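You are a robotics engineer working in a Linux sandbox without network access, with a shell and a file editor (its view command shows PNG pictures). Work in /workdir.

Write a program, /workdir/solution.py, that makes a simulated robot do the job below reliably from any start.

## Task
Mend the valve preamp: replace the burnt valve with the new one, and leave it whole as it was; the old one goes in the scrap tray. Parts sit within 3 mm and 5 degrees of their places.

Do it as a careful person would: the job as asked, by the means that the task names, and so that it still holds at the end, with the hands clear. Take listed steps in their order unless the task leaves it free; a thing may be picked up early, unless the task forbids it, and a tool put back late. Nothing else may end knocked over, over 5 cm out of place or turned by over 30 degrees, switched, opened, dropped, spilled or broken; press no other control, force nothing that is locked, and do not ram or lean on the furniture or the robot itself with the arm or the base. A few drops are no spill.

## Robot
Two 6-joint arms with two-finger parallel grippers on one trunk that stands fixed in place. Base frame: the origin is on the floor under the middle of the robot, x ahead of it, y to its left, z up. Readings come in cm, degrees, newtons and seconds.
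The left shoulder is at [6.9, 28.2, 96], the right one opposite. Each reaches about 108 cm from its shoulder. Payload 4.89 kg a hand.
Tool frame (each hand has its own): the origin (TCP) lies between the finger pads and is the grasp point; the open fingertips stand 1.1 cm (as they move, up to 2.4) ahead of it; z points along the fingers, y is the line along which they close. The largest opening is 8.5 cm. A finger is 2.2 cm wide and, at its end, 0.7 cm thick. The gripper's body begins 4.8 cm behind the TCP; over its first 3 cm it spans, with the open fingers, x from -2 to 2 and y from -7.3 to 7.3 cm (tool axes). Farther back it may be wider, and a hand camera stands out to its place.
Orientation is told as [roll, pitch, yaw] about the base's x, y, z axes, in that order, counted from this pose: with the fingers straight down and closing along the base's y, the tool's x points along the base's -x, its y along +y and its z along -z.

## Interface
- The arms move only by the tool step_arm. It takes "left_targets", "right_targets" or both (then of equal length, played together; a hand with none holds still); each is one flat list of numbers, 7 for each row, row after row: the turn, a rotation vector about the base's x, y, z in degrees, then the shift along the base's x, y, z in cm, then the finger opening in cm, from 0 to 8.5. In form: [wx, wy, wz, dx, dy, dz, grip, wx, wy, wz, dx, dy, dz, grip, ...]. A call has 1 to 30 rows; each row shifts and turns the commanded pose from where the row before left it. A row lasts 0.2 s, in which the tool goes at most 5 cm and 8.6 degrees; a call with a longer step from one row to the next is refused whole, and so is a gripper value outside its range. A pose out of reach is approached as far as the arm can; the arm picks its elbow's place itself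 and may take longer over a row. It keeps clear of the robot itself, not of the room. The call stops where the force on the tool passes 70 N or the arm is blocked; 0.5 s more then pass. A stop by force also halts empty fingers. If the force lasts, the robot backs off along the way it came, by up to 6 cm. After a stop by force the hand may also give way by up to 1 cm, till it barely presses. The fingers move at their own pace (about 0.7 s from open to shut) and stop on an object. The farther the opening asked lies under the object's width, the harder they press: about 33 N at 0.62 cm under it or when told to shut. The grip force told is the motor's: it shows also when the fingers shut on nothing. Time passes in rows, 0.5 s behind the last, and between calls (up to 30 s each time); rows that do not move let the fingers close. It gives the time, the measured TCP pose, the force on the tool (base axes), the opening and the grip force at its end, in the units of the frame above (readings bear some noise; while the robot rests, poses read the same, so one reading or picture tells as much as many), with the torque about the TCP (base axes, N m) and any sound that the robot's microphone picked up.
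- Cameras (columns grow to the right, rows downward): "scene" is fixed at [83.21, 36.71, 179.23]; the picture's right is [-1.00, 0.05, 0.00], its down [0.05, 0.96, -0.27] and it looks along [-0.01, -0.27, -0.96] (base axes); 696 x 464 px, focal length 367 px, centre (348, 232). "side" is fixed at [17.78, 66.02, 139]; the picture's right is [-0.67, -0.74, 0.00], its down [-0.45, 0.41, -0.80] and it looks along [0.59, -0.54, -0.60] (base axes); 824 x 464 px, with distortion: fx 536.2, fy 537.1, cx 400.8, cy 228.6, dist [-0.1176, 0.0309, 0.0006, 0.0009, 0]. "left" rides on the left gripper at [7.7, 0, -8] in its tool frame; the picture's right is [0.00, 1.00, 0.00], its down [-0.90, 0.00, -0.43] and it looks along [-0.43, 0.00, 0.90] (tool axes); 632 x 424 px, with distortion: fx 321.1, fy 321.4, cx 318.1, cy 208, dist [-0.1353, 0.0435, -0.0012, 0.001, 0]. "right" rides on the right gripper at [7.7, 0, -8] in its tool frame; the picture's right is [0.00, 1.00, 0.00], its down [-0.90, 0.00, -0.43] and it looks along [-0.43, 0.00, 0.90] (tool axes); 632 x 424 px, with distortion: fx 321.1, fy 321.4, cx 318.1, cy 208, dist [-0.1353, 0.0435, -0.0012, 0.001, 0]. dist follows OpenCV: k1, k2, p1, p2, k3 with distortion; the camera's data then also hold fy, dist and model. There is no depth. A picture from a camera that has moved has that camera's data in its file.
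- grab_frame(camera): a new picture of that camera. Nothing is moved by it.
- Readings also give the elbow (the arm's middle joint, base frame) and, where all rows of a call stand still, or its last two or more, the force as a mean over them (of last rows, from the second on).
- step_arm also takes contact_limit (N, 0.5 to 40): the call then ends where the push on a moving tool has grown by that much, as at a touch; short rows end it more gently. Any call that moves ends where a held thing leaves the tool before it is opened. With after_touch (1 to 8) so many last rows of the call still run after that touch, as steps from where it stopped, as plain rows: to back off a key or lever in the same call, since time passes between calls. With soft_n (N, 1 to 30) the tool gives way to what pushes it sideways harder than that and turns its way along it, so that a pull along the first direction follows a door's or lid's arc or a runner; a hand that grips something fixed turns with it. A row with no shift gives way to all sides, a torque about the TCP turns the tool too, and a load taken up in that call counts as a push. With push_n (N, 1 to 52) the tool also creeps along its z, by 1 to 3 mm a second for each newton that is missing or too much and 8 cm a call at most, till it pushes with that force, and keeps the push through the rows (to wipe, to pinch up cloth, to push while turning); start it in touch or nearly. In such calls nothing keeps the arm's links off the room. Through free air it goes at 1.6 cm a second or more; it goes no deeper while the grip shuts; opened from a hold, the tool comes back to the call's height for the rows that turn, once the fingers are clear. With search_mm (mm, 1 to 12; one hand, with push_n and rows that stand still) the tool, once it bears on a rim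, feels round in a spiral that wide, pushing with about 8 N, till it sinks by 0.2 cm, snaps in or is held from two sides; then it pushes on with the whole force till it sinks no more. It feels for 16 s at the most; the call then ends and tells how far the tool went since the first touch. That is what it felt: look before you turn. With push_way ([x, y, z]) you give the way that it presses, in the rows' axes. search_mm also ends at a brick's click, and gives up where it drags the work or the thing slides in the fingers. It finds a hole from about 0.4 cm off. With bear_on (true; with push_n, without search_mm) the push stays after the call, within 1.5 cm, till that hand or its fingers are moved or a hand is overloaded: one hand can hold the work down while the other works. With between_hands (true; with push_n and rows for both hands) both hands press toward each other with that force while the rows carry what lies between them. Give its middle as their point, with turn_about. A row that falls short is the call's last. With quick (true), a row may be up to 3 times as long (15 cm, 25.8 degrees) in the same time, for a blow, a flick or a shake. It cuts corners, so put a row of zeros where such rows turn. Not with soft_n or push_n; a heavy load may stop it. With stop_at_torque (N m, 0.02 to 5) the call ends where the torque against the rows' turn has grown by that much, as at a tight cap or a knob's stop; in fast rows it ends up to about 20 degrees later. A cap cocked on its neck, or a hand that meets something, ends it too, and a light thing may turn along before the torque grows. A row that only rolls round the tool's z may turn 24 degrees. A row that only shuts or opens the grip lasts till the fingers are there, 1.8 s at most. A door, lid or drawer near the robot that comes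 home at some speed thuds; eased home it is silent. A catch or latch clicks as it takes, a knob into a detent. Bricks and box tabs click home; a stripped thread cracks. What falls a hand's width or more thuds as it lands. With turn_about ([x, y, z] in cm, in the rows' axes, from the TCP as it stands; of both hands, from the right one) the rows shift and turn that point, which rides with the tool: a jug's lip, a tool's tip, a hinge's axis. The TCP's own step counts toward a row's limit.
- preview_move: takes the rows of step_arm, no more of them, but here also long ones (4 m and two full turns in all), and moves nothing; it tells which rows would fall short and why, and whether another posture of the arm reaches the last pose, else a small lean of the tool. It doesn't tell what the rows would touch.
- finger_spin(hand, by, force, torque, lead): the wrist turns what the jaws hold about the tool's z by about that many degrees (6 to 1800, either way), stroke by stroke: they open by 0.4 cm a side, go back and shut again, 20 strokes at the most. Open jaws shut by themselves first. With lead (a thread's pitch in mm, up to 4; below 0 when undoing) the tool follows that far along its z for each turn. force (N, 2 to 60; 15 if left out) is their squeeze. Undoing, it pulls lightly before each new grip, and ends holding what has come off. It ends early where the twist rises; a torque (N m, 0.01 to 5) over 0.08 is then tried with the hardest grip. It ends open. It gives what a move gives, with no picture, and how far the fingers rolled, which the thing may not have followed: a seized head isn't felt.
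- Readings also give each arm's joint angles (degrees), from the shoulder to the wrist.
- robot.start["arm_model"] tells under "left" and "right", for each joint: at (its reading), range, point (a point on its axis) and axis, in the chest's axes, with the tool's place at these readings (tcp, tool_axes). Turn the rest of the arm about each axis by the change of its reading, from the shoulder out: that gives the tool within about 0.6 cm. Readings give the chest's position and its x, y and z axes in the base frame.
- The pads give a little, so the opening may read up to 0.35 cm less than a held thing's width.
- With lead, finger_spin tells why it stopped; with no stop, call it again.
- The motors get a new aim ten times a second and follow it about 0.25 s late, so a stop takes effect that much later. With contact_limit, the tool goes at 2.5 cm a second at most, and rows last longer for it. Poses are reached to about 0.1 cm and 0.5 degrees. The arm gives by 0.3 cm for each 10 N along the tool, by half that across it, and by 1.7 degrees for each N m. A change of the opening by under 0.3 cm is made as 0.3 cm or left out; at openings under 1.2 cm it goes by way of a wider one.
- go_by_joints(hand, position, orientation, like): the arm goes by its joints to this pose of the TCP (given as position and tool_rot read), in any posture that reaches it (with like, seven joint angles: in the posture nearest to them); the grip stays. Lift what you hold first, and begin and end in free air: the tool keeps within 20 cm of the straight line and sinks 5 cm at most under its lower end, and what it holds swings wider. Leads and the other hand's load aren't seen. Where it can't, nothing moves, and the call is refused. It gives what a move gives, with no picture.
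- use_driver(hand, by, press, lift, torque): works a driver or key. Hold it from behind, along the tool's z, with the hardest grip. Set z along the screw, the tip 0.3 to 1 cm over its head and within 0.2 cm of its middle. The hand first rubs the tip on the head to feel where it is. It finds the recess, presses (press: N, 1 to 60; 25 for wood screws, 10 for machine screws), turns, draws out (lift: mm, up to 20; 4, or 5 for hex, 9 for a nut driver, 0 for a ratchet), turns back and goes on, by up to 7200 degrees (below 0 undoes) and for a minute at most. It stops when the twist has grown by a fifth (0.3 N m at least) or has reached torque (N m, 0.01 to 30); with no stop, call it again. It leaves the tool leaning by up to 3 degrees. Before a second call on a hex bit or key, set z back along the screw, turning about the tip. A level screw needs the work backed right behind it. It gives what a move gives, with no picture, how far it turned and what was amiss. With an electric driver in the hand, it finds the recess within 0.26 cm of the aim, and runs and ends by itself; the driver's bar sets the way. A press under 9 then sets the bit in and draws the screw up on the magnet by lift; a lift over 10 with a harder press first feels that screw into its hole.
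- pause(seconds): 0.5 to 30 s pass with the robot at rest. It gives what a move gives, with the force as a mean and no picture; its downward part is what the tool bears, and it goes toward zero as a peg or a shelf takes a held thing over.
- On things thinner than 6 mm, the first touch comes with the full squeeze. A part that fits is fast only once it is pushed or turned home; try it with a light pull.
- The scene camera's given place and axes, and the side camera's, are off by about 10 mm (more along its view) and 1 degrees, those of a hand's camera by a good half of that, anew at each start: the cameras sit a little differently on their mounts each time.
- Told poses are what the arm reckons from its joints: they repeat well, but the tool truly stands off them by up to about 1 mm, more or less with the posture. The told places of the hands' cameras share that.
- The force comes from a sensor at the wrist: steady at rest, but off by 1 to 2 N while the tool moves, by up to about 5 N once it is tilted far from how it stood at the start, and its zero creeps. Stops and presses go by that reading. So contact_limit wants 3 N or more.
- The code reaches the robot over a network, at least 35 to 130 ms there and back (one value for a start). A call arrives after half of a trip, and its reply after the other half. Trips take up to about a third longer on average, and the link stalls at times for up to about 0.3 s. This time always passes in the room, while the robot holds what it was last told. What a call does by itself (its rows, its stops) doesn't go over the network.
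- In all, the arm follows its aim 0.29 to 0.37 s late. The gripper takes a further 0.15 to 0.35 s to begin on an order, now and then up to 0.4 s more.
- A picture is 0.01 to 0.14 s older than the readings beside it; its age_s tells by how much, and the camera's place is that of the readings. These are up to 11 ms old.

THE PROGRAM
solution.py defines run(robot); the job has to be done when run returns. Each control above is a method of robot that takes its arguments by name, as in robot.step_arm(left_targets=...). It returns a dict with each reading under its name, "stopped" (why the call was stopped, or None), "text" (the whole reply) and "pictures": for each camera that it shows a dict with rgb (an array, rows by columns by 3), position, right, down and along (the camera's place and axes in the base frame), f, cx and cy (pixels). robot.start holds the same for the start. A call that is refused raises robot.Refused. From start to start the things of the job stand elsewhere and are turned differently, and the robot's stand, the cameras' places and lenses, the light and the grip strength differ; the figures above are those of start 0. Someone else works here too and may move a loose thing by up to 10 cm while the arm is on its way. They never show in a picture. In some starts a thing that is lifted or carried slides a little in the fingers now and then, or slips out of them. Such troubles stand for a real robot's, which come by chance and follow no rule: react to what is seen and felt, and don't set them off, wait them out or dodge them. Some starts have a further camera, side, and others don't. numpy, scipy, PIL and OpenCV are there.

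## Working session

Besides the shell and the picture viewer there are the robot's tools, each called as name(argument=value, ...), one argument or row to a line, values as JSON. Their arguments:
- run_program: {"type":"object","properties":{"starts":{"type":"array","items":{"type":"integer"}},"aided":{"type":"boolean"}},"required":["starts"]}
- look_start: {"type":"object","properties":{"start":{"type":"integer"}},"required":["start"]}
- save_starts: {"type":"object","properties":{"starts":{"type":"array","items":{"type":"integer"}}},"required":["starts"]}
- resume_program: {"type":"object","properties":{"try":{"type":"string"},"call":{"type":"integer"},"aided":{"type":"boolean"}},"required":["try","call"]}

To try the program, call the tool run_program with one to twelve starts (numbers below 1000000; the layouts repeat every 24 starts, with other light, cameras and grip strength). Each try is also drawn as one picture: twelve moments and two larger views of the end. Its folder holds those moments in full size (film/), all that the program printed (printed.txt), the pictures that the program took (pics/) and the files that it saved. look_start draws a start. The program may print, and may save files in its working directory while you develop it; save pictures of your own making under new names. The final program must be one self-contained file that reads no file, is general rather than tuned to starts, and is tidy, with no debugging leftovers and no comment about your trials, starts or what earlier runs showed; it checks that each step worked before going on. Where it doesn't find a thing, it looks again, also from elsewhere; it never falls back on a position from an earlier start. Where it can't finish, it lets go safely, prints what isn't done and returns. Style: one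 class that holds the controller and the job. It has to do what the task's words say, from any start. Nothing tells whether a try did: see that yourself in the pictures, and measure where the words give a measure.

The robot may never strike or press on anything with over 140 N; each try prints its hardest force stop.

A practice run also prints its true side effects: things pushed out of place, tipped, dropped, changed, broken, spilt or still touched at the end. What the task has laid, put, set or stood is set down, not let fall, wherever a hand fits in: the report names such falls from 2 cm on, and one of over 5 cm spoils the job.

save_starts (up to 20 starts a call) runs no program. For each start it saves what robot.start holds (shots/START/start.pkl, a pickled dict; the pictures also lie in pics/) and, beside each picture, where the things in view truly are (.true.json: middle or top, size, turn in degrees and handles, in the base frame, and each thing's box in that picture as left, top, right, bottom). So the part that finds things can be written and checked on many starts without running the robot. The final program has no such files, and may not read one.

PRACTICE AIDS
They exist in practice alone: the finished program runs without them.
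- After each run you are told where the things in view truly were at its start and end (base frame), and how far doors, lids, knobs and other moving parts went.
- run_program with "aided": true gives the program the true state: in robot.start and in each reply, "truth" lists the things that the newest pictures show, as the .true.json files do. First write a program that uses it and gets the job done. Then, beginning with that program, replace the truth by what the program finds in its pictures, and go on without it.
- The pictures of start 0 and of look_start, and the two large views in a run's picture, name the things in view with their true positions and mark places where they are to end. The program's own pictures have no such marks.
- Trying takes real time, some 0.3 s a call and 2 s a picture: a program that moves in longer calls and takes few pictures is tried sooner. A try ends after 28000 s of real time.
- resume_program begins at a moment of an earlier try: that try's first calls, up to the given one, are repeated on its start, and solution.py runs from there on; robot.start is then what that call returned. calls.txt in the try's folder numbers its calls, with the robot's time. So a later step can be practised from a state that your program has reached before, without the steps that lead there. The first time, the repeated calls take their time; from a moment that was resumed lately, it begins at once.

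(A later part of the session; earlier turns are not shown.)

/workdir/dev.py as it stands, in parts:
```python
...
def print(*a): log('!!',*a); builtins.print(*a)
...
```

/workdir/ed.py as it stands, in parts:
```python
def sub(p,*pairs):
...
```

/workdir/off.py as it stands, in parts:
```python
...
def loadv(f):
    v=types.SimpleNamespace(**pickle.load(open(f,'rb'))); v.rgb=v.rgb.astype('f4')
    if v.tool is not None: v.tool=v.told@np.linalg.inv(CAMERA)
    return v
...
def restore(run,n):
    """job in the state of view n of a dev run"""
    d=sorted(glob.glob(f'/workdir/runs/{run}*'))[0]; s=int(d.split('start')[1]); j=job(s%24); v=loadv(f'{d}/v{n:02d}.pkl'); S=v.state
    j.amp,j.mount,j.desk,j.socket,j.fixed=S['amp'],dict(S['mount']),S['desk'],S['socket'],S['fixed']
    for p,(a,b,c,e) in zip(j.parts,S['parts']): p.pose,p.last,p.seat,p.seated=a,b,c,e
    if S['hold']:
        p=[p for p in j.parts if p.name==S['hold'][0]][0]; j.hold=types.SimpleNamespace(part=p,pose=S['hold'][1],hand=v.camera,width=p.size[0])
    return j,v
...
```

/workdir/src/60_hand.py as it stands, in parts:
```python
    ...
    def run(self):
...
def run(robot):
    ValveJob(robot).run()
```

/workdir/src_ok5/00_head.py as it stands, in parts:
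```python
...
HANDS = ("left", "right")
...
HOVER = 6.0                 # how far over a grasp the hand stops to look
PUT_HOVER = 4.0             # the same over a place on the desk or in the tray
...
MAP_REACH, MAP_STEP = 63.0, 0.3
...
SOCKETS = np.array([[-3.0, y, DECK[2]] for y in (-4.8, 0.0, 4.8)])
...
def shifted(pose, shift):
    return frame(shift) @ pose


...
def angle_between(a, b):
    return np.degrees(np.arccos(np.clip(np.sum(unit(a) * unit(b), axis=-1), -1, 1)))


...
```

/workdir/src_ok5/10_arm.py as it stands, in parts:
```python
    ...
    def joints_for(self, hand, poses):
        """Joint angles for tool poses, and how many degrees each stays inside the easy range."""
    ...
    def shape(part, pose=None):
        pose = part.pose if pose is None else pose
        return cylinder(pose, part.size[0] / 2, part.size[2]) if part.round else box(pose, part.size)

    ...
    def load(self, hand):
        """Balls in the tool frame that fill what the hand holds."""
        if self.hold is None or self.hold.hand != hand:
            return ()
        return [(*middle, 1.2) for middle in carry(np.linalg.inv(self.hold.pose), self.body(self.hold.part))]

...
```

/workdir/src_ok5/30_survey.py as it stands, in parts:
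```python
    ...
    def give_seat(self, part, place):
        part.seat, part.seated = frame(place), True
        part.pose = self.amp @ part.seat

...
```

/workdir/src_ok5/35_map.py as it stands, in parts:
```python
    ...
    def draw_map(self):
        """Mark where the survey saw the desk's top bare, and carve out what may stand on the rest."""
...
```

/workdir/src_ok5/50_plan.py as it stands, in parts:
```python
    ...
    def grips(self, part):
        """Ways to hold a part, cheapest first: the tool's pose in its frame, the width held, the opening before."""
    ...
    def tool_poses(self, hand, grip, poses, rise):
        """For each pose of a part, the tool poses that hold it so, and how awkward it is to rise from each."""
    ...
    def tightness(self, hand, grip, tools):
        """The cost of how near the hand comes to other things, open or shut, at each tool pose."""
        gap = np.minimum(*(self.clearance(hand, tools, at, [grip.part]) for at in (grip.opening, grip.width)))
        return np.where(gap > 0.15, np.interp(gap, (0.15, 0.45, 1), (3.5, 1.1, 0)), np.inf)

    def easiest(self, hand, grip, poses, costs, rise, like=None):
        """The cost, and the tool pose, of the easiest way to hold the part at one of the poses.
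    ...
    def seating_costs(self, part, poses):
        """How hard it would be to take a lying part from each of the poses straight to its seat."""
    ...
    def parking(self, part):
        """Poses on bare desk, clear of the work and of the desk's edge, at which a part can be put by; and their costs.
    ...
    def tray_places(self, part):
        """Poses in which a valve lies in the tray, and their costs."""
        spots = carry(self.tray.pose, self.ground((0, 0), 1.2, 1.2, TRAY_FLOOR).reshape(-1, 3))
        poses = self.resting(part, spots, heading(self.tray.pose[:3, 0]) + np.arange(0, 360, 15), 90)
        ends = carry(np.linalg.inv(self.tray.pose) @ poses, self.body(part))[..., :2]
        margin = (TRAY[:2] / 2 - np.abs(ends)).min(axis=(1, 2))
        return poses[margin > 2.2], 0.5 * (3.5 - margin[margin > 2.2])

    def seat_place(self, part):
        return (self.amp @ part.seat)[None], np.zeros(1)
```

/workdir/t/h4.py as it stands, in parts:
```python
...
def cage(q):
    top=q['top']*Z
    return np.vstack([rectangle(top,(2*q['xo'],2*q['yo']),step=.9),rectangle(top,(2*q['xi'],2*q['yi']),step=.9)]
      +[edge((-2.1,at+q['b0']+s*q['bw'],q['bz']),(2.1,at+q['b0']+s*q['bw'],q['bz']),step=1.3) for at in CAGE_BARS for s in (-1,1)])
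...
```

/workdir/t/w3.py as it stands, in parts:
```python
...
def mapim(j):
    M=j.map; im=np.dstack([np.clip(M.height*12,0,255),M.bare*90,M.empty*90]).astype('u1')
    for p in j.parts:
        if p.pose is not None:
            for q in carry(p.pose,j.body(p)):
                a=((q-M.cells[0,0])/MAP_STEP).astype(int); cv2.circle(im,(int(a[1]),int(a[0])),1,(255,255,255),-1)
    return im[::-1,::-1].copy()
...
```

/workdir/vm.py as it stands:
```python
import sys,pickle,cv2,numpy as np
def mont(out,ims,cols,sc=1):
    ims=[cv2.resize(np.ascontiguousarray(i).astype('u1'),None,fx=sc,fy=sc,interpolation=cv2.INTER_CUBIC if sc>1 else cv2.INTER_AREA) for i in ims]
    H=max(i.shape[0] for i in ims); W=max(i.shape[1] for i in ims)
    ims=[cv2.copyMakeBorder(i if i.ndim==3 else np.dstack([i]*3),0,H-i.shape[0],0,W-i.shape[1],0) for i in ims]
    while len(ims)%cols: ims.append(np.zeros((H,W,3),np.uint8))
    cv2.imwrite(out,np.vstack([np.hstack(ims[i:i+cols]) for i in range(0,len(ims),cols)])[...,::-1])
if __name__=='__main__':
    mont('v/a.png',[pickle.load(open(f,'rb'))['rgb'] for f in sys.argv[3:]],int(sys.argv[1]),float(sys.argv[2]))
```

```bash
cd /workdir && for s in 104 107; do cut -c1-170 runs/032_start$s/log.txt | grep -v '^      #' | head -12; done; cut -c1-170 runs/032_start112/log.txt | grep -v '^      #' | grep -E 'cage|calib|give' | head -50; cat off.py t/w3.py
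```

```text
calibrate 0.82 [90.06 13.99 70.85] 0.1
 find scrap tray #44
   measure scrap tray v14 0.85 False [80.33 -7.71 72.15] err [-0.07 -0.01 -0.15] tilt 0/0
 find new valve #50
   measure new valve v16 0.51 False [ 87.39 -13.08  71.9 ] err [ 0.09  0.02 -0.1 ] tilt 90/90
 grip cage #56 None 0.7s
 grip cage #56 None 0.7s
!! cage: no hand can get at it
 find cage #56
   measure cage v21 0.57 False [86.98 14.14 79.55] err [-0.02  0.14 -0.15] tilt 0/0
   measure cage v21 0.57 False [86.98 14.14 79.55] err [-0.02  0.14 -0.15] tilt 0/0
   measure cage v21 0.38 True [87.97 11.64 79.03] err [ 0.97 -2.36 -0.67] tilt 105/0
calibrate 0.90 [89.99 13.88 71.05] 0.1
 find scrap tray #44
   measure scrap tray v14 0.87 False [81.96 -7.65 72.35] err [-0.04 -0.15  0.05] tilt 0/0
 find new valve #50
   measure new valve v16 0.42 False [ 91.72 -11.04  72.1 ] err [ 0.02 -0.14  0.1 ] tilt 90/90
 grip cage #56 None 0.6s
 grip cage #56 None 0.4s
!! cage: no hand can get at it
 find cage #56
   measure cage v21 0.58 False [86.92 13.88 79.75] err [-0.08 -0.12  0.05] tilt 0/0
   measure cage v21 0.58 False [86.92 13.88 79.75] err [-0.08 -0.12  0.05] tilt 0/0
   measure cage v21 0.36 True [87.12 13.63 79.52] err [ 0.12 -0.37 -0.18] tilt 91/0
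calibrate 0.85 [90.09 18.99 70.98] -0.1
 grip cage #62 left tilt 30 cam down open 6.8 cost 0.1/3.5 at [87.1  20.02 81.45] 0.6s
   hold cage v18 0.37 0.19 0.19  err [0.14 0.01 0.07] tilt 0/1
   give [ 89.21 -18.29  76.65] tilt 30
   confirm cage v19 0.5 [ 0.37 -0.2   0.  ] err [ 0.26 -0.11 -0.02] tilt 0/0
   give [78.39 18.99 76.63] tilt 0
   give [81.75 -1.4  74.51] tilt 30
   give [77.39 34.42 73.86] tilt 20
   give [85.64 13.09 80.03] tilt 60
   give [87.09 14.2  81.43] tilt 0
 grip cage #217 None 0.1s
 grip cage #217 right tilt 0 cam down open 6.8 cost 0.0/0.2 at [ 90.46 -19.01  76.93] 0.3s
   confirm cage v32 0.59 [-0.2   0.15  0.  ] err [ 0.06  0.04 -0.02] tilt 0/0
   hold cage v33 0.59 0.23 0.23  err [ 0.14 -0.05 -0.1 ] tilt 0/0
   give [ 92.79 -19.71  76.93] tilt 0
   confirm cage v34 0.58 [0.1  0.01 0.  ] err [ 0.09  0.   -0.02] tilt 0/0
 grip cage #241 None 0.2s
 grip cage #241 right tilt 10 cam down open 6.8 cost 0.1/0.3 at [ 92.58 -19.52  76.9 ] 0.3s
   confirm cage v35 0.59 [ 0.01 -0.02  0.  ] err [ 0.1  -0.01 -0.02] tilt 0/0
   hold cage v36 0.59 0.21 0.21  err [ 0.17 -0.08 -0.05] tilt 0/0
   give [ 93.35 -18.71  76.9 ] tilt 10
   confirm cage v37 0.5 [-0.04  0.03  0.  ] err [ 0.05 -0.08 -0.02] tilt 0/0
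 grip cage #262 None 0.1s
 grip cage #262 right tilt 10 cam down open 6.8 cost 0.1/0.3 at [ 93.31 -18.69  76.9 ] 0.3s
   confirm cage v38 0.6 [ 0.01 -0.    0.  ] err [ 0.06 -0.08 -0.02] tilt 0/0
   hold cage v39 0.6 0.14 0.14  err [ 0.16 -0.09 -0.09] tilt 0/0
   give [ 93.35 -18.71  76.9 ] tilt 10
   confirm cage v40 0.51 [0.07 0.08 0.  ] err [ 0.06 -0.02 -0.02] tilt 0/0
 grip cage #283 None 0.2s
 grip cage #283 right tilt 10 cam down open 6.8 cost 0.1/0.3 at [ 93.42 -18.63  76.9 ] 0.4s
   confirm cage v41 0.57 [ 0.01 -0.    0.  ] err [ 0.07 -0.03 -0.02] tilt 0/0
   hold cage v42 0.57 0.1 0.28 SLID [-0.  0.  1.] 0 err [ 0.17 -0.09 -0.06] tilt 0/0
   hold cage v43 0.28 0.29 0.29  err [ 0.09 -0.08 -0.09] tilt 0/0
   give [ 93.35 -18.71  77.9 ] tilt 10
   confirm cage v44 0.53 [0.04 0.05 0.  ] err [ 0.13 -0.06 -0.02] tilt 0/0
 grip cage #307 None 0.2s
 grip cage #307 right tilt 10 cam down open 6.8 cost 0.1/0.3 at [ 93.39 -18.67  76.9 ] 0.4s
   confirm cage v45 0.57 [-0.01 -0.02  0.  ] err [ 0.13 -0.08 -0.02] tilt 0/0
   hold cage v46 0.57 0.19 0.19  err [ 0.1  -0.07 -0.02] tilt 0/1
   give [ 93.35 -18.71  76.9 ] tilt 10
   confirm cage v47 0.49 [0.07 0.04 0.  ] err [ 0.06 -0.06 -0.02] tilt 0/0
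 grip cage #328 None 0.1s
 grip cage #328 right tilt 10 cam down open 6.8 cost 0.1/0.3 at [ 93.42 -18.67  76.9 ] 0.3s
   confirm cage v48 0.57 [ 0.03 -0.04  0.  ] err [ 0.09 -0.1  -0.02] tilt 0/0
   hold cage v49 0.57 0.15 0.15  err [ 0.26 -0.03 -0.07] tilt 0/1
   give [ 93.35 -18.71  76.9 ] tilt 10
   confirm cage v50 0.58 [0.01 0.1  0.  ] err [ 0.1  -0.01 -0.02] tilt 0/0
 grip cage #349 None 0.1s
 grip cage #349 right tilt 10 cam down open 6.8 cost 0.1/0.3 at [ 93.36 -18.61  76.9 ] 0.3s
   confirm cage v51 0.58 [ 0.02 -0.02 -0.  ] err [ 0.12 -0.02 -0.02] tilt 0/0
import pickle,glob,json,time,sys,types,numpy as np,cv2
np.set_printoptions(precision=2,suppress=True,linewidth=170)
src=''.join(open(f).read() for f in sorted(glob.glob('/workdir/src/*.py')))
exec(compile(src,'sol','exec'),globals())
def job(s):
    r=types.SimpleNamespace(start=pickle.load(open(f'/workdir/shots/{s}/start.pkl','rb')))
    return ValveJob(r)
def truth(s,name):
    for f in glob.glob(f'/workdir/shots/{s}/pics/*.true.json'):
        for t in json.load(open(f))['things']:
            if t['name']==name and 'centre' in t: return t
    for k in (s%24,s%24+24):
        for f in glob.glob(f'/workdir/shots/{k}/pics/*.true.json'):
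            for t in json.load(open(f))['things']:
                if t['name']==name and 'centre' in t: return t
    return dict(centre=[0,0,0],yaw=0)
def true_amp(s):
    t=truth(s%24,'valve cage'); R=turn(Z,t['yaw']+90)
    return frame(np.array([*t['centre'][:2],71])+R@[3,0,0],R)
from vm import mont
RUNS={int(d.split('start')[1]):d for d in sorted(glob.glob('/workdir/runs/00[789]_start*'))}
def loadv(f):
    v=types.SimpleNamespace(**pickle.load(open(f,'rb'))); v.rgb=v.rgb.astype('f4')
    if v.tool is not None: v.tool=v.told@np.linalg.inv(CAMERA)
    return v
def views(s,tag='survey'): return [loadv(f) for f in sorted(glob.glob(RUNS[s]+f'/v*_{tag}.pkl'))]
def draw(j,v,pts,col=(0,255,0),sc=1,im=None):
    im=cv2.resize(v.rgb.astype('u1'),None,fx=sc,fy=sc,interpolation=cv2.INTER_CUBIC) if im is None else im
    for p in (j.project(v,pts).reshape(-1,2)+.5)*sc-.5:
        if 0<=p[0]<im.shape[1]-1 and 0<=p[1]<im.shape[0]-1: im[int(round(p[1])),int(round(p[0]))]=col
    return im
def restore(run,n):
    """job in the state of view n of a dev run"""
    d=sorted(glob.glob(f'/workdir/runs/{run}*'))[0]; s=int(d.split('start')[1]); j=job(s%24); v=loadv(f'{d}/v{n:02d}.pkl'); S=v.state
    j.amp,j.mount,j.desk,j.socket,j.fixed=S['amp'],dict(S['mount']),S['desk'],S['socket'],S['fixed']
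    for p,(a,b,c,e) in zip(j.parts,S['parts']): p.pose,p.last,p.seat,p.seated=a,b,c,e
    if S['hold']:
        p=[p for p in j.parts if p.name==S['hold'][0]][0]; j.hold=types.SimpleNamespace(part=p,pose=S['hold'][1],hand=v.camera,width=p.size[0])
    return j,v
def overlay(j,v,p,pose,im=None,col=(0,255,0)):
    pts=j.contour_of(v,p,pose)[0]
    im=v.rgb.astype('u1') if im is None else im
    for q in j.project(v,pts):
        if abs(q).max()<2000: cv2.circle(im,(int(round(q[0])),int(round(q[1]))),1,col,-1)
    return im
def with_map(j,run):
    M=pickle.load(open(sorted(glob.glob(f'/workdir/runs/{run}*'))[0]+'/map.pkl','rb')); n=M['bare'].shape[0]
    cells=M['corner']+MAP_STEP*np.stack(np.meshgrid(np.arange(n),np.arange(n),[0],indexing='ij'),-1)[:,:,0]
    j.map=types.SimpleNamespace(cells=cells,bare=np.float32(M['bare']),height=M['height'].astype('f8'),empty=M['empty']); b=cells@j.amp[:3,0]; j.map.ledge=b-b[M['bare']].min()+.5; j.update_map(); return j
def set_tool(j,hand,pose,width=8.5):
    j.reply=dict(j.reply); j.reply[hand+'_position']=pose[:3,3]; j.reply[hand+'_tool_rot']=Rotation.from_matrix(pose[:3,:3]@TOOL_DOWN).as_euler('xyz',degrees=True); j.reply[hand+'_width']=width
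def rest_pose(j,hand): return j.arm_at(hand, np.array([-22 * j.arms[hand].sense, 2, 90, 0, 0, 0], float))[0]
def finger_outline(self, opening):
    tip, pad = self.fingertip(opening), opening / 2
    lines = [((y, -0.5), (y, -3.4)) for y in (0.1, 0.62)] + [((0.2, z), (0.52, z)) for z in (-0.27, -3.69)]
    return np.vstack([edge(*((1.1, side * (pad + y), tip + z) for y, z in line), step=0.08 + 0.3 * (i < 2)) for side in (-1, 1) for i, line in enumerate(lines)])
from off import *
def mapim(j):
    M=j.map; im=np.dstack([np.clip(M.height*12,0,255),M.bare*90,M.empty*90]).astype('u1')
    for p in j.parts:
        if p.pose is not None:
            for q in carry(p.pose,j.body(p)):
                a=((q-M.cells[0,0])/MAP_STEP).astype(int); cv2.circle(im,(int(a[1]),int(a[0])),1,(255,255,255),-1)
    return im[::-1,::-1].copy()
def remap(run):
    j,v=restore(run,18); j.hold=None; d=sorted(glob.glob(f'runs/{run}*'))[0]
    j.give_seat(j.cage,SOCKETS[1]); j.views=[loadv(f'{d}/v{n:02d}.pkl') for n in range(18)]; j.draw_map(); return j,d
if __name__=='__main__':
    t=time.time(); j,d=remap('026_start100'); print(time.time()-t); ims=[mapim(j)]
    k=restore('026_start100',38)[0]
    for p,q in zip(j.parts,k.parts): p.pose,p.last,p.seat,p.seated=q.pose,q.last,q.seat,q.seated
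    P=j.cage.pose; j.cage.pose=None
    t=time.time(); j.extend_map([loadv(f'{d}/v{n}.pkl') for n in (33,34,35)]); print(time.time()-t); j.cage.pose=P; j.extend_map([loadv(f'{d}/v{n}.pkl') for n in (36,37)]); ims.append(mapim(j))
    g=j.choose_grip(j.cage,j.seat_place,8.2); print(g.hand,g.effort)
    for r in ('026_start96','026_start97','025_start93','026_start102'): ims.append(mapim(remap(r)[0]))
    mont('v/a.png',ims,3,1.2)
```

```bash
cd /workdir && cat > t/x1.py <<'EOF'
from off import *
sys.path.insert(0,'t')
from w3 import mapim
ims=[]
for r,n in (('032_start104',18),('032_start107',18),('032_start112',18)):
    j,v=restore(r,n); j.hold=None; d=sorted(glob.glob(f'runs/{r}*'))[0]
    j.give_seat(j.cage,SOCKETS[1]); j.views=[loadv(f'{d}/v{k:02d}.pkl') for k in range(18)]; j.draw_map(); ims.append(mapim(j))
    P,C=j.parking(j.cage); print(r,len(P),C.min(),C.max(),P[:,:2,3].min(0),P[:,:2,3].max(0))
    for g in j.grips(j.cage)[:14]:
        out=[]
        for h in HANDS:
            tools,aw=j.tool_poses(h,g,j.cage.pose[None],8.2)
            out+=[aw.ravel()[0], j.joints_for(h,tools[0])[1][0], j.joints_for(h,shifted(tools[0],8.2*Z))[1][0], j.tightness(h,g,tools[0])[0], j.easiest(h,g,P,C,4)[0]]
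        print(f'{angle_between(g.pose[:3,2],-Z):.0f} {g.opening:.1f} {g.cost:.2f}',np.array(out))
    for q in P[::5]:
        a=((q[:3,3]-j.map.cells[0,0])/MAP_STEP).astype(int); n=ims[-1].shape[0]-1; cv2.circle(ims[-1],(int(n-a[1]),int(n-a[0])),1,(255,255,0),-1)
mont('v/a.png',ims,3,1.2)
EOF
./py t/x1.py
```

```text
032_start104 500 0.0 0.9130695 [ 91.86 -29.21] [133.26   9.49]
0 6.8 0.00 [  0.25  33.51  27.72   0.      inf    inf -12.   -12.     0.     0.48]
0 6.8 0.00 [  0.2   33.51  27.72   0.      inf    inf -12.   -12.     0.     0.48]
10 6.8 0.05 [  0.29  38.58  33.55   0.      inf    inf -12.   -12.     0.     0.73]
10 6.8 0.05 [  0.24  27.23  20.53   0.      inf    inf -12.   -12.     0.     0.73]
10 6.8 0.05 [  0.31  27.23  20.53   0.      inf    inf -12.   -12.     0.     0.12]
10 6.8 0.05 [  0.26  38.58  33.55   0.      inf    inf -12.   -12.     0.     0.12]
20 6.8 0.10 [  0.43  42.42  38.34   0.      inf    inf -12.   -12.     0.     1.36]
20 6.8 0.10 [  0.78  19.21  10.96   0.      inf    inf -12.   -12.     0.     1.36]
20 6.8 0.10 [  0.87  19.21  10.96   0.      inf    inf -12.   -12.     0.     4.18]
20 6.8 0.10 [  0.41  42.42  38.34   0.      inf    inf -12.   -12.     0.     4.18]
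30 6.8 0.15 [  0.67  42.01  42.01   0.      inf    inf -12.   -12.     0.      inf]
30 6.8 0.15 [   inf   7.68 -12.     0.      inf    inf   2.81 -12.     0.      inf]
30 6.8 0.15 [   inf   7.68 -12.     0.      inf    inf   2.81 -12.     0.      inf]
30 6.8 0.15 [  0.67  42.01  42.01   0.      inf    inf -12.   -12.     0.      inf]
032_start107 500 0.0 0.5620115 [ 92.69 -32.92] [129.59   9.38]
0 6.8 0.00 [  0.25  33.58  27.71   0.      inf    inf -12.   -12.     0.     0.24]
0 6.8 0.00 [  0.2   33.58  27.71   0.      inf    inf -12.   -12.     0.     0.24]
10 6.8 0.05 [  0.29  38.66  33.55   0.      inf    inf -12.   -12.     0.     0.58]
10 6.8 0.05 [  0.24  27.28  20.5    0.      inf    inf -12.   -12.     0.     0.58]
10 6.8 0.05 [  0.31  27.28  20.5    0.      inf    inf -12.   -12.     0.     0.05]
10 6.8 0.05 [  0.26  38.66  33.55   0.      inf    inf -12.   -12.     0.     0.05]
20 6.8 0.10 [  0.43  42.61  38.38   0.      inf    inf -12.   -12.     0.     0.94]
20 6.8 0.10 [  0.79  19.26  10.88   0.      inf    inf -12.   -12.     0.     0.94]
20 6.8 0.10 [  0.88  19.26  10.88   0.      inf    inf -12.   -12.     0.     1.12]
20 6.8 0.10 [  0.41  42.61  38.38   0.      inf    inf -12.   -12.     0.     1.12]
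30 6.8 0.15 [  0.67  42.01  42.01   0.      inf    inf -12.   -12.     0.      inf]
30 6.8 0.15 [   inf   7.74 -12.     0.      inf    inf   3.84 -12.     0.      inf]
30 6.8 0.15 [   inf   7.74 -12.     0.      inf    inf   3.84 -12.     0.      inf]
30 6.8 0.15 [  0.67  42.01  42.01   0.      inf    inf -12.   -12.     0.      inf]
032_start112 500 0.0 0.49983907 [ 90.09 -25.11] [125.19  14.49]
0 6.8 0.00 [  0.24  38.6   33.27   0.      inf    inf -12.   -12.     0.     0.15]
0 6.8 0.00 [  0.21  38.6   33.27   0.      inf    inf -12.   -12.     0.     0.15]
10 6.8 0.05 [  0.28  42.38  37.54   0.      inf    inf -12.   -12.     0.     0.46]
10 6.8 0.05 [  0.25  33.99  28.24   0.      inf    inf -12.   -12.     0.     0.46]
10 6.8 0.05 [  0.3   33.99  28.24   0.      inf    inf -12.   -12.     0.     0.1 ]
10 6.8 0.05 [  0.27  42.38  37.54   0.      inf    inf -12.   -12.     0.     0.1 ]
20 6.8 0.10 [  0.42  44.08  41.11   0.      inf    inf -12.   -12.     0.     2.75]
20 6.8 0.10 [  0.39  28.41  22.25   0.      inf    inf -12.   -12.     0.     2.75]
20 6.8 0.10 [  0.46  28.41  22.25   0.      inf    inf -12.   -12.     0.     2.69]
20 6.8 0.10 [  0.42  44.08  41.11   0.      inf    inf -12.   -12.     0.     2.69]
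30 6.8 0.15 [  0.66  42.03  42.03   0.      inf    inf -12.   -12.     0.      inf]
30 6.8 0.15 [  0.65  21.52  14.78   0.      inf    inf -12.   -12.     0.      inf]
30 6.8 0.15 [  0.74  21.52  14.78   0.     2.63    inf -12.   -12.     0.      inf]
30 6.8 0.15 [  0.68  42.03  42.03   0.     2.63    inf -12.   -12.     0.      inf]
```

View /workdir/v/a.png

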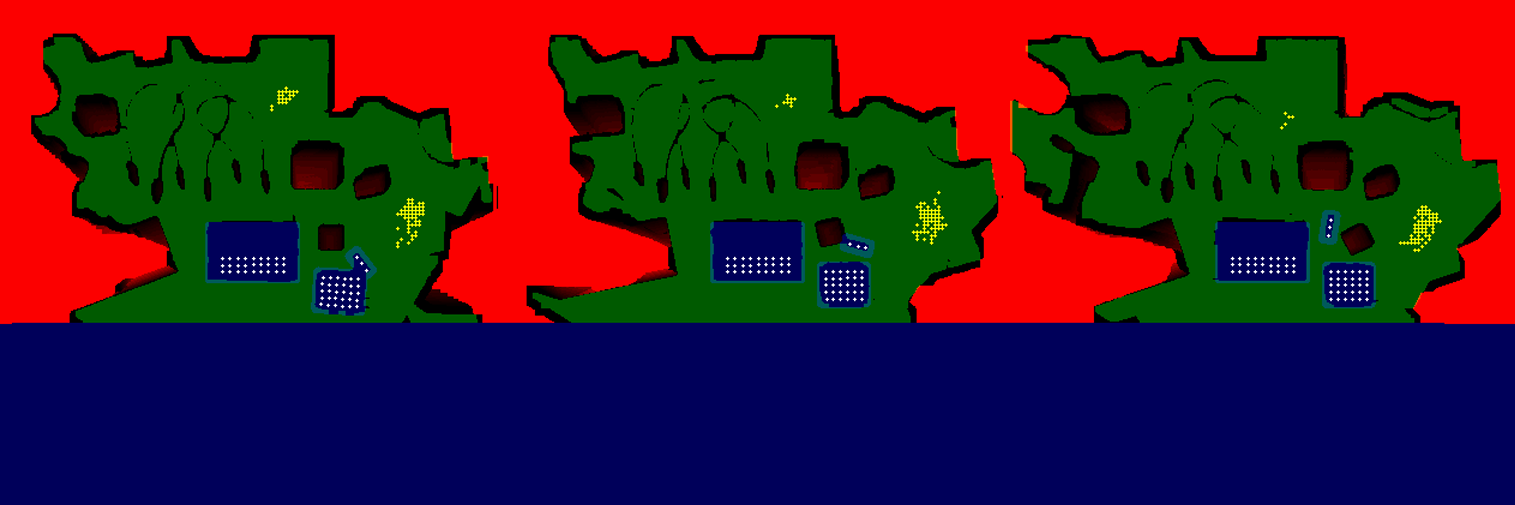

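```bash
cd /workdir && cat > t/e19.py <<'EOF'
import sys; sys.path.insert(0,'.')
from ed import sub
sub('50_plan',
("    def seating_costs(self, part, poses):", "    def parking(self, part):"),
'''    def onward_costs(self, part, poses):
        """How hard it would be to take a part from each of the poses straight to where it belongs."""
        goals, rise = (self.tray_places(part), PUT_HOVER) if part is self.burnt else (self.seat_place(part), part.lift)
        least = np.full(len(poses), 10.0)
        for grip, hand in product([grip for grip in self.grips(part) if grip.cost < 0.33], HANDS):
            there = grip.cost + self.easiest(hand, grip, *goals, rise)[0]
            if there < least.max():
                tools, costs = self.tool_poses(hand, grip, poses, max(HOVER, part.lift))
                tools, costs = tools[np.arange(len(poses)), np.argmin(costs, axis=1)], there + costs.min(axis=1)
                better = np.flatnonzero(costs < least - 0.2)
                if len(better):
                    least[better] = np.minimum(least[better], costs[better] + self.tightness(hand, grip, tools[better]))
        return least

''',
("        order = np.argsort(costs)[:min(1500 if lying else 500", "    def tray_places(self, part):"),
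'''        order = np.argsort(costs)[:np.sum(costs < 100)]
        if len(order) == 0:
            raise RuntimeError(f"there is no room on the desk for the {part.name}")
        # Of the poses that are turned alike, the roomiest in each small square of the desk is kept.
        squares = np.hstack([poses[order, :2, 3] // 4.5, np.round(10 * poses[order, :2, :2]).reshape(-1, 4)])
        order = order[np.unique(squares, axis=0, return_index=True)[1]]
        return poses[order], costs[order] - costs[order].min() + self.onward_costs(part, poses[order])

''')
EOF
cat ed.py; python3 t/e19.py && sed -n '/def onward_costs/,/def tray_places/p' src/50_plan.py | head -70; ls runs | sed 's/_start.*//' | uniq -c | tr '\n' ' '
```

```text
def sub(p,*pairs):
    p=[f for f in __import__('glob').glob('/workdir/src/*.py') if p in f][0]
    s=open(p).read()
    for a,b in zip(pairs[::2],pairs[1::2]):
        if isinstance(a,tuple):
            i=s.index(a[0]); k=s.index(a[1],i) if a[1] else len(s); s=s[:i]+b+s[k:]
        else:
            assert s.count(a)==1,(p,a,s.count(a)); s=s.replace(a,b)
    open(p,'w').write(s)
    def onward_costs(self, part, poses):
        """How hard it would be to take a part from each of the poses straight to where it belongs."""
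        goals, rise = (self.tray_places(part), PUT_HOVER) if part is self.burnt else (self.seat_place(part), part.lift)
        least = np.full(len(poses), 10.0)
        for grip, hand in product([grip for grip in self.grips(part) if grip.cost < 0.33], HANDS):
            there = grip.cost + self.easiest(hand, grip, *goals, rise)[0]
            if there < least.max():
                tools, costs = self.tool_poses(hand, grip, poses, max(HOVER, part.lift))
                tools, costs = tools[np.arange(len(poses)), np.argmin(costs, axis=1)], there + costs.min(axis=1)
                better = np.flatnonzero(costs < least - 0.2)
                if len(better):
                    least[better] = np.minimum(least[better], costs[better] + self.tightness(hand, grip, tools[better]))
        return least

    def parking(self, part):
        """Poses on bare desk, clear of the work and of the desk's edge, at which a part can be put by; and their costs.

        A valve or a fallen shield is laid, a tipped cage stood on end, so that it can go from there to its seat."""
        cells, pose = self.map.cells, part.last if part.pose is None else part.pose
        lying = part.lies or is_lying(pose) and (part.round or abs(pose[2, 1]) < 0.7)
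        attitudes = [(90 * lying, Y)] if part.round or not lying else [(90, X), (-90, X)]
        inland = MAP_STEP * cv2.distanceTransform(np.uint8(self.map.bare), cv2.DIST_L2, 5)
        room = np.float32(self.gaps(cells + Z, [part]))
        crowding = np.maximum(4 - inland, 0) + np.maximum(7 - room, 0) * 0.4
        crowding += 0.8 * np.maximum(part.size[2] - self.map.ledge, 0)
        for other in (self.new, self.tray):
            if other is not part and other.pose is not None and not other.seated:
                nearness = np.maximum(12 - distance_to(self.shape(other), cells + Z), 0)
                crowding += nearness * (0.3 if other.round else 0.1)
        crowding += 0.06 * np.linalg.norm(cells - carry(self.amp, (-12, 0, 0)), axis=-1)
        crowding = np.float32(np.where((inland > 1.9) & (room > 3.2), crowding, 1000))
        step = 7 if lying else 3
        spots = cells[::step, ::step][crowding[::step, ::step] < 1000]
        ways = heading(self.amp[:3, 0]) + np.arange(0, 360, 20 if lying else 360 if part.round else 15)
        poses = np.concatenate([self.resting(part, spots, ways, *attitude) for attitude in attitudes])
        balls = self.body(part)
        costs = self.look_up(crowding, carry(poses, balls if lying else balls[balls[:, 2] < 1.1])).max(axis=1)
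        order = np.argsort(costs)[:np.sum(costs < 100)]
        if len(order) == 0:
            raise RuntimeError(f"there is no room on the desk for the {part.name}")
        # Of the poses that are turned alike, the roomiest in each small square of the desk is kept.
        squares = np.hstack([poses[order, :2, 3] // 4.5, np.round(10 * poses[order, :2, :2]).reshape(-1, 4)])
        order = order[np.unique(squares, axis=0, return_index=True)[1]]
        return poses[order], costs[order] - costs[order].min() + self.onward_costs(part, poses[order])

    def tray_places(self, part):
      1 003       1 004       1 005       1 006       3 007      11 008      10 009       1 010       1 011       1 012      12 013       1 014       1 015       2 016       2 017       1 018       8 019      12 020      12 021       8 022      12 023       1 024      10 025       8 026       4 027       2 028       1 029       1 030      10 031       3 032 
```

```bash
cd /workdir && sed -i "s/if os.path.exists(d+'\/v24.pkl') and/if not d.split('\/')[-1][:3] in ('024','027','028','029','030') and os.path.exists(d+'\/v24.pkl') and/; s/os.environ.get('P',4)/os.environ.get('P',2)/" t/dry.py && cat > t/prof.py <<'EOF'
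import sys; sys.path.insert(0,'t')
import dry,cProfile,pstats
cProfile.run("r=dry.one(('/workdir/runs/032_start104',0))",'/tmp/p')
sys.stdout.write(r+'\n')
pstats.Stats('/tmp/p').sort_stats('cumtime').print_stats(22)
EOF
./py t/prof.py | cut -c1-150 | grep -v '^$'
```

```text
start104 L8 s0 ok 33s cal0/1.9 (-13,2) shl0/3.1 (-11,17) bur60/4.7 ner90/5.1 (-8,-36) nel45/2.7 shl0/1.6 cal0/0.4
Sat Dec 26 05:15:37 2026    /tmp/p
         10706459 function calls (10706423 primitive calls) in 33.161 seconds
   Ordered by: cumulative time
   List reduced from 469 to 22 due to restriction <22>
   ncalls  tottime  percall  cumtime  percall filename:lineno(function)
        1    0.000    0.000   33.161   33.161 {built-in method builtins.exec}
        1    0.000    0.000   33.161   33.161 <string>:1(<module>)
        1    0.000    0.000   33.161   33.161 /workdir/t/dry.py:32(one)
        6    0.000    0.000   23.920    3.987 sol:1515(move_part)
        7    0.000    0.000   18.088    2.584 sol:1501(plan_move)
        8    0.033    0.004   18.087    2.261 sol:1240(choose_grip)
     3623    0.098    0.000   16.951    0.005 sol:1224(easiest)
     4171    0.085    0.000   15.535    0.004 sol:411(clearance)
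     2003    0.045    0.000   14.606    0.007 sol:1219(tightness)
     6009    0.018    0.000   14.532    0.002 sol:1221(<genexpr>)
        3    0.000    0.000   14.250    4.750 sol:1560(put_on)
     4180    0.092    0.000   13.169    0.003 sol:406(gaps)
        1    0.001    0.001    9.188    9.188 sol:912(draw_map)
        9    0.096    0.011    6.623    0.736 sol:1267(parking)
        1    0.994    0.994    6.158    6.158 sol:933(carve)
     4180    1.909    0.000    6.041    0.001 sol:965(clutter_distance)
    70851    3.512    0.000    5.966    0.000 sol:115(distance_to)
      342    0.614    0.002    5.433    0.016 sol:660(in_sight)
     3749    0.555    0.000    5.378    0.001 sol:1206(tool_poses)
        1    0.000    0.000    5.261    5.261 sol:1557(scrap)
        7    0.000    0.000    5.259    0.751 sol:1393(bring_over)
        4    0.000    0.000    4.851    1.213 /workdir/t/dry.py:20(put_down)
```

```bash
cd /workdir && time ./py t/dry.py 0 > v/dry0.txt 2>&1; cut -c6-200 v/dry0.txt
```

```text
96 L0 s0 ok 21s cal0/1.4 (-13,2) shl0/3.4 (-12,18) bul60/4.8 nel60/7.0 shl0/1.6 cal0/0.4
97 L1 s0 ok 26s cal0/1.6 (-13,2) shl10/3.7 (-12,18) bur60/4.7 ner90/5.9 (-2,-34) ner45/2.6 shl10/1.8 cal0/0.4
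98 L2 s0 ok 28s car10/1.4 (2,-38) shl0/3.1 (-12,-0) bur60/4.6 ner110/8.1 (-13,17) nel60/3.0 shl0/1.6 car10/0.7
99 L3 s0 ok 27s car10/1.5 (6,-38) shl0/3.1 (-11,18) bur60/4.7 ner90/9.1 (-13,2) nel45/2.7 shl0/1.6 car10/0.7
100 L4 s0 ok 30s car0/0.3 (-2,-37) shr0/3.0 (-12,-0) bul60/4.9 nel60/6.0 shr0/1.5 car0/0.1
101 L5 s0 ok 30s car20/2.3 (4,-36) shr10/3.4 (-12,13) bur60/4.6 nel80/3.8 (-13,4) nel45/2.7 shr10/1.7 car20/1.0
102 L6 s0 ok 31s car0/1.3 (-13,-0) shl0/3.1 (-11,17) bur60/4.7 ner90/4.3 (6,-32) ner45/2.7 shl0/1.5 car0/0.3
79 L7 s0 ok 31s car0/0.3 (1,-36) shl0/3.1 (-11,16) bur60/4.7 nel70/9.3 shl0/1.6 car0/0.2
104 L8 s0 ok 33s cal0/1.9 (-13,2) shl0/3.1 (-11,17) bur60/4.7 ner90/5.1 (-8,-36) nel45/2.7 shl0/1.6 cal0/0.4
81 L9 s0 ok 31s car10/0.9 (5,-38) shl0/3.1 (-12,-0) bur60/4.6 ner120/5.7 (-13,10) nel60/2.7 shl0/1.5 car10/0.4
82 L10 s0 ok 28s cal10/1.9 (-13,2) shl10/4.1 (-12,19) bur60/4.6 ner100/4.2 (-0,-38) ner45/2.6 shl10/1.8 cal10/0.6
107 L11 s0 ok 29s cal0/2.0 (-13,2) shl0/3.2 (-12,18) bur60/4.7 ner90/6.8 (-2,-36) nel45/3.7 shl0/1.6 cal0/0.4
84 L12 s0 ok 29s car20/2.2 (8,-35) shl10/3.6 (4,17) bur60/4.7 nel45/5.4 shl10/1.8 car20/0.9
85 L13 s0 ok 32s cal0/1.1 (-11,22) shl0/3.1 (-12,5) bur60/4.7 ner100/4.4 (6,-29) nel45/2.8 shl0/1.6 cal0/0.4
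86 L14 s0 ok 23s car10/1.4 (1,-39) shl0/3.1 (-12,-0) bur60/4.6 ner90/4.6 (-13,8) nel45/2.7 shl0/1.6 car10/0.7
63 L15 s0 ok 26s car10/1.2 (1,-35) shl0/3.1 (-12,16) bur60/4.6 ner100/5.0 (-13,-6) ner45/2.6 shl0/1.6 car10/0.6
112 L16 s0 ok 29s cal0/2.1 (-13,2) shl0/3.3 (-12,17) bur60/4.7 nel110/11.0 (-6,-34) ner70/4.6 shl0/1.6 cal0/0.4
89 L17 s0 ok 24s car10/1.4 (1,-35) shl0/3.1 (-12,15) bur60/4.6 nel60/5.8 shl0/1.6 car10/0.7
90 L18 s0 ok 27s cal20/1.6 (-3,-35) shl0/3.1 (-12,3) bur60/4.8 nel90/4.7 (-13,17) nel60/2.9 shl0/1.6 cal20/0.8
91 L19 s0 ok 24s cal0/1.9 (-13,2) shl0/3.4 (-12,18) bur60/4.7 ner90/11.2 (-6,-36) nel45/2.8 shl0/1.6 cal0/0.4
92 L20 s0 ok 33s car0/0.4 (2,-39) shl0/3.1 (-12,-0) bul60/4.9 ner90/5.1 (-11,17) ner45/2.5 shl0/1.5 car0/0.2
93 L21 s0 ok 29s car0/0.3 (-25,-23) shl0/3.1 (4,20) bul60/4.5 nel70/5.9 shl0/1.5 car0/0.2
94 L22 s0 ok 31s cal0/2.1 (-13,2) shl0/3.3 (-12,18) bur60/4.7 ner90/7.8 (4,-34) ner45/2.6 shl0/1.6 cal0/0.4
95 L23 s0 ok 31s car10/1.5 (5,-38) shl0/3.1 (-12,-0) bur60/4.7 ner110/8.0 (-13,8) nel45/2.7 shl0/1.6 car10/0.8
real	5m43.376s
user	9m55.908s
sys	0m2.574s
```

```bash
cd /workdir; ./py t/dry.py 1,2,3 > v/dry1.txt 2>&1; grep -c ' ok ' v/dry1.txt; grep -E 'FAIL|!!|Error' v/dry1.txt | cut -c6-330
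```

```text
Still running in the background as job /tmp/bash_jobs.1000/eda3c742391a (pid 9867).
```

```bash
cat /tmp/bash_jobs.1000/eda3c742391a/stdout; cd /workdir; wc -l v/dry1.txt
```

```text
62
99 L3 s1 FAIL the new valve could not be moved to its place 57s car10/1.5 (6,-38) shl0/3.1 (-11,18) bur60/4.7 ne->(12,-7) find find find find find find find
84 L12 s1 FAIL the shield could not be moved to its place 40s car20/2.2 (8,-35) shl10/3.6 (4,17) bur60/4.7 ne->(-16,2) nel45/2.6 sh->(13,21) find find find find find find find
95 L23 s1 FAIL the new valve could not be moved to its place 40s car10/1.5 (5,-38) shl0/3.1 (-12,-0) bur60/4.7 ne->(13,2) find find find find find find find
84 L12 s2 FAIL the shield could not be moved to its place 41s car20/2.2 (8,-35) shl10/3.6 (4,17) bur60/4.7 ne->(-10,-4) ner30/2.9 sh->(13,15) find find find find find find find
91 L19 s2 FAIL the new valve could not be moved to its place 51s cal0/1.9 (-13,2) shl0/3.4 (-12,18) bur60/4.7 ne->(10,-33) find find find find find find find
93 L21 s2 FAIL the cage could not be moved to its place 38s car0/0.3 (-25,-23) shl0/3.1 (4,20) bul60/4.5 ne->(-0,-18) nel70/12.1 sh->(-1,13) shl0/1.6 ca->(-30,-26) find find find find find find find
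95 L23 s2 FAIL the new valve could not be moved to its place 38s car10/1.5 (5,-38) shl0/3.1 (-12,-0) bur60/4.7 ne->(15,0) find find find find find find find
81 L9 s3 FAIL the new valve could not be moved to its place 41s car10/0.9 (5,-38) shl0/3.1 (-12,-0) bur60/4.6 ne->(11,-8) find find find find find find find
107 L11 s3 FAIL the new valve could not be moved to its place 42s cal0/2.0 (-13,2) shl0/3.2 (-12,18) bur60/4.7 ne->(8,-28) find find find find find find find
95 L23 s3 FAIL the new valve could not be moved to its place 27s car10/1.5 (5,-38) shl0/3.1 (-12,-0) bur60/4.7 ne->(19,-8) find find find find find find find
155 v/dry1.txt
```

```bash
cd /workdir && cat > t/x2.py <<'EOF'
from off import *
seen=set()
for d in sorted(glob.glob('runs/0[123][0-9]_start*')):
    s=int(d.split('start')[1]); last={}
    if d.split('/')[-1][:3] in ('024','027','028','029','030'): continue
    for f in sorted(glob.glob(d+'/v[0-9][0-9].pkl')):
        try: v=pickle.load(open(f,'rb'))
        except Exception: continue
        if 'state' not in v or not v.get('truth'): continue
        S=v['state']; held=S['hold'] and S['hold'][0]
        for t in v['truth']:
            nm={'valve cage':'cage','new valve':'new valve','scrap tray':'tray','burnt valve':'burnt valve','valve shield':'shield'}.get(t['name'])
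            if not nm or 'centre' not in t: continue
            c=np.array(t['centre'])
            if nm=='shield' and c[2]>78: continue
            if nm==held or c[2]>76: last.pop(nm,None); continue
            if nm in last and 2<np.linalg.norm((c-last[nm][0])[:2])<11 and (s,nm) not in seen and S['amp'] is not None:
                seen.add((s,nm)); a=S['amp'][:3,3]; r=lambda p:min(np.hypot(p[0]-6.9,abs(p[1])-28.2),999)
                print(s,nm,(last[nm][0]-a)[:2].round(0),'->',(c-a)[:2].round(0),'d',(c-last[nm][0])[:2].round(1),'reach %.0f -> %.0f'%(r(last[nm][0]),r(c)),'dyaw',t['yaw']-last[nm][1])
            last[nm]=c,t['yaw']
        if held: last.pop(held,None)
EOF
./py t/x2.py
```

```text
58 cage [-13.   2.] -> [-15.   3.] d [-1.8  1.6] reach 74 -> 72 dyaw 5.0
72 new valve [ 15. -17.] -> [ 14. -10.] d [-1.1  6.8] reach 97 -> 96 dyaw -14.0
73 cage [-12.  13.] -> [-12.   5.] d [ 0.2 -8. ] reach 71 -> 73 dyaw 0.0
63 new valve [-10.   2.] -> [-11.  -6.] d [-0.6 -8.4] reach 70 -> 72 dyaw 61.0
87 new valve [-11.   2.] -> [-14.   6.] d [-3.4  3.7] reach 70 -> 66 dyaw -159.0
91 new valve [  6. -27.] -> [ -2. -32.] d [-8.1 -4.8] reach 90 -> 82 dyaw -64.0
100 cage [ -2. -37.] -> [ -6. -46.] d [-3.4 -9. ] reach 41 -> 39 dyaw -359.0
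97 new valve [  3. -19.] -> [  3. -29.] d [ 0.6 -9.9] reach 88 -> 87 dyaw 54.0
```

```bash
cd /workdir && cat src/*.py > solution.py && awk 'length>120{print FILENAME": "FNR}' src/*.py
```

```text
(no output)
```

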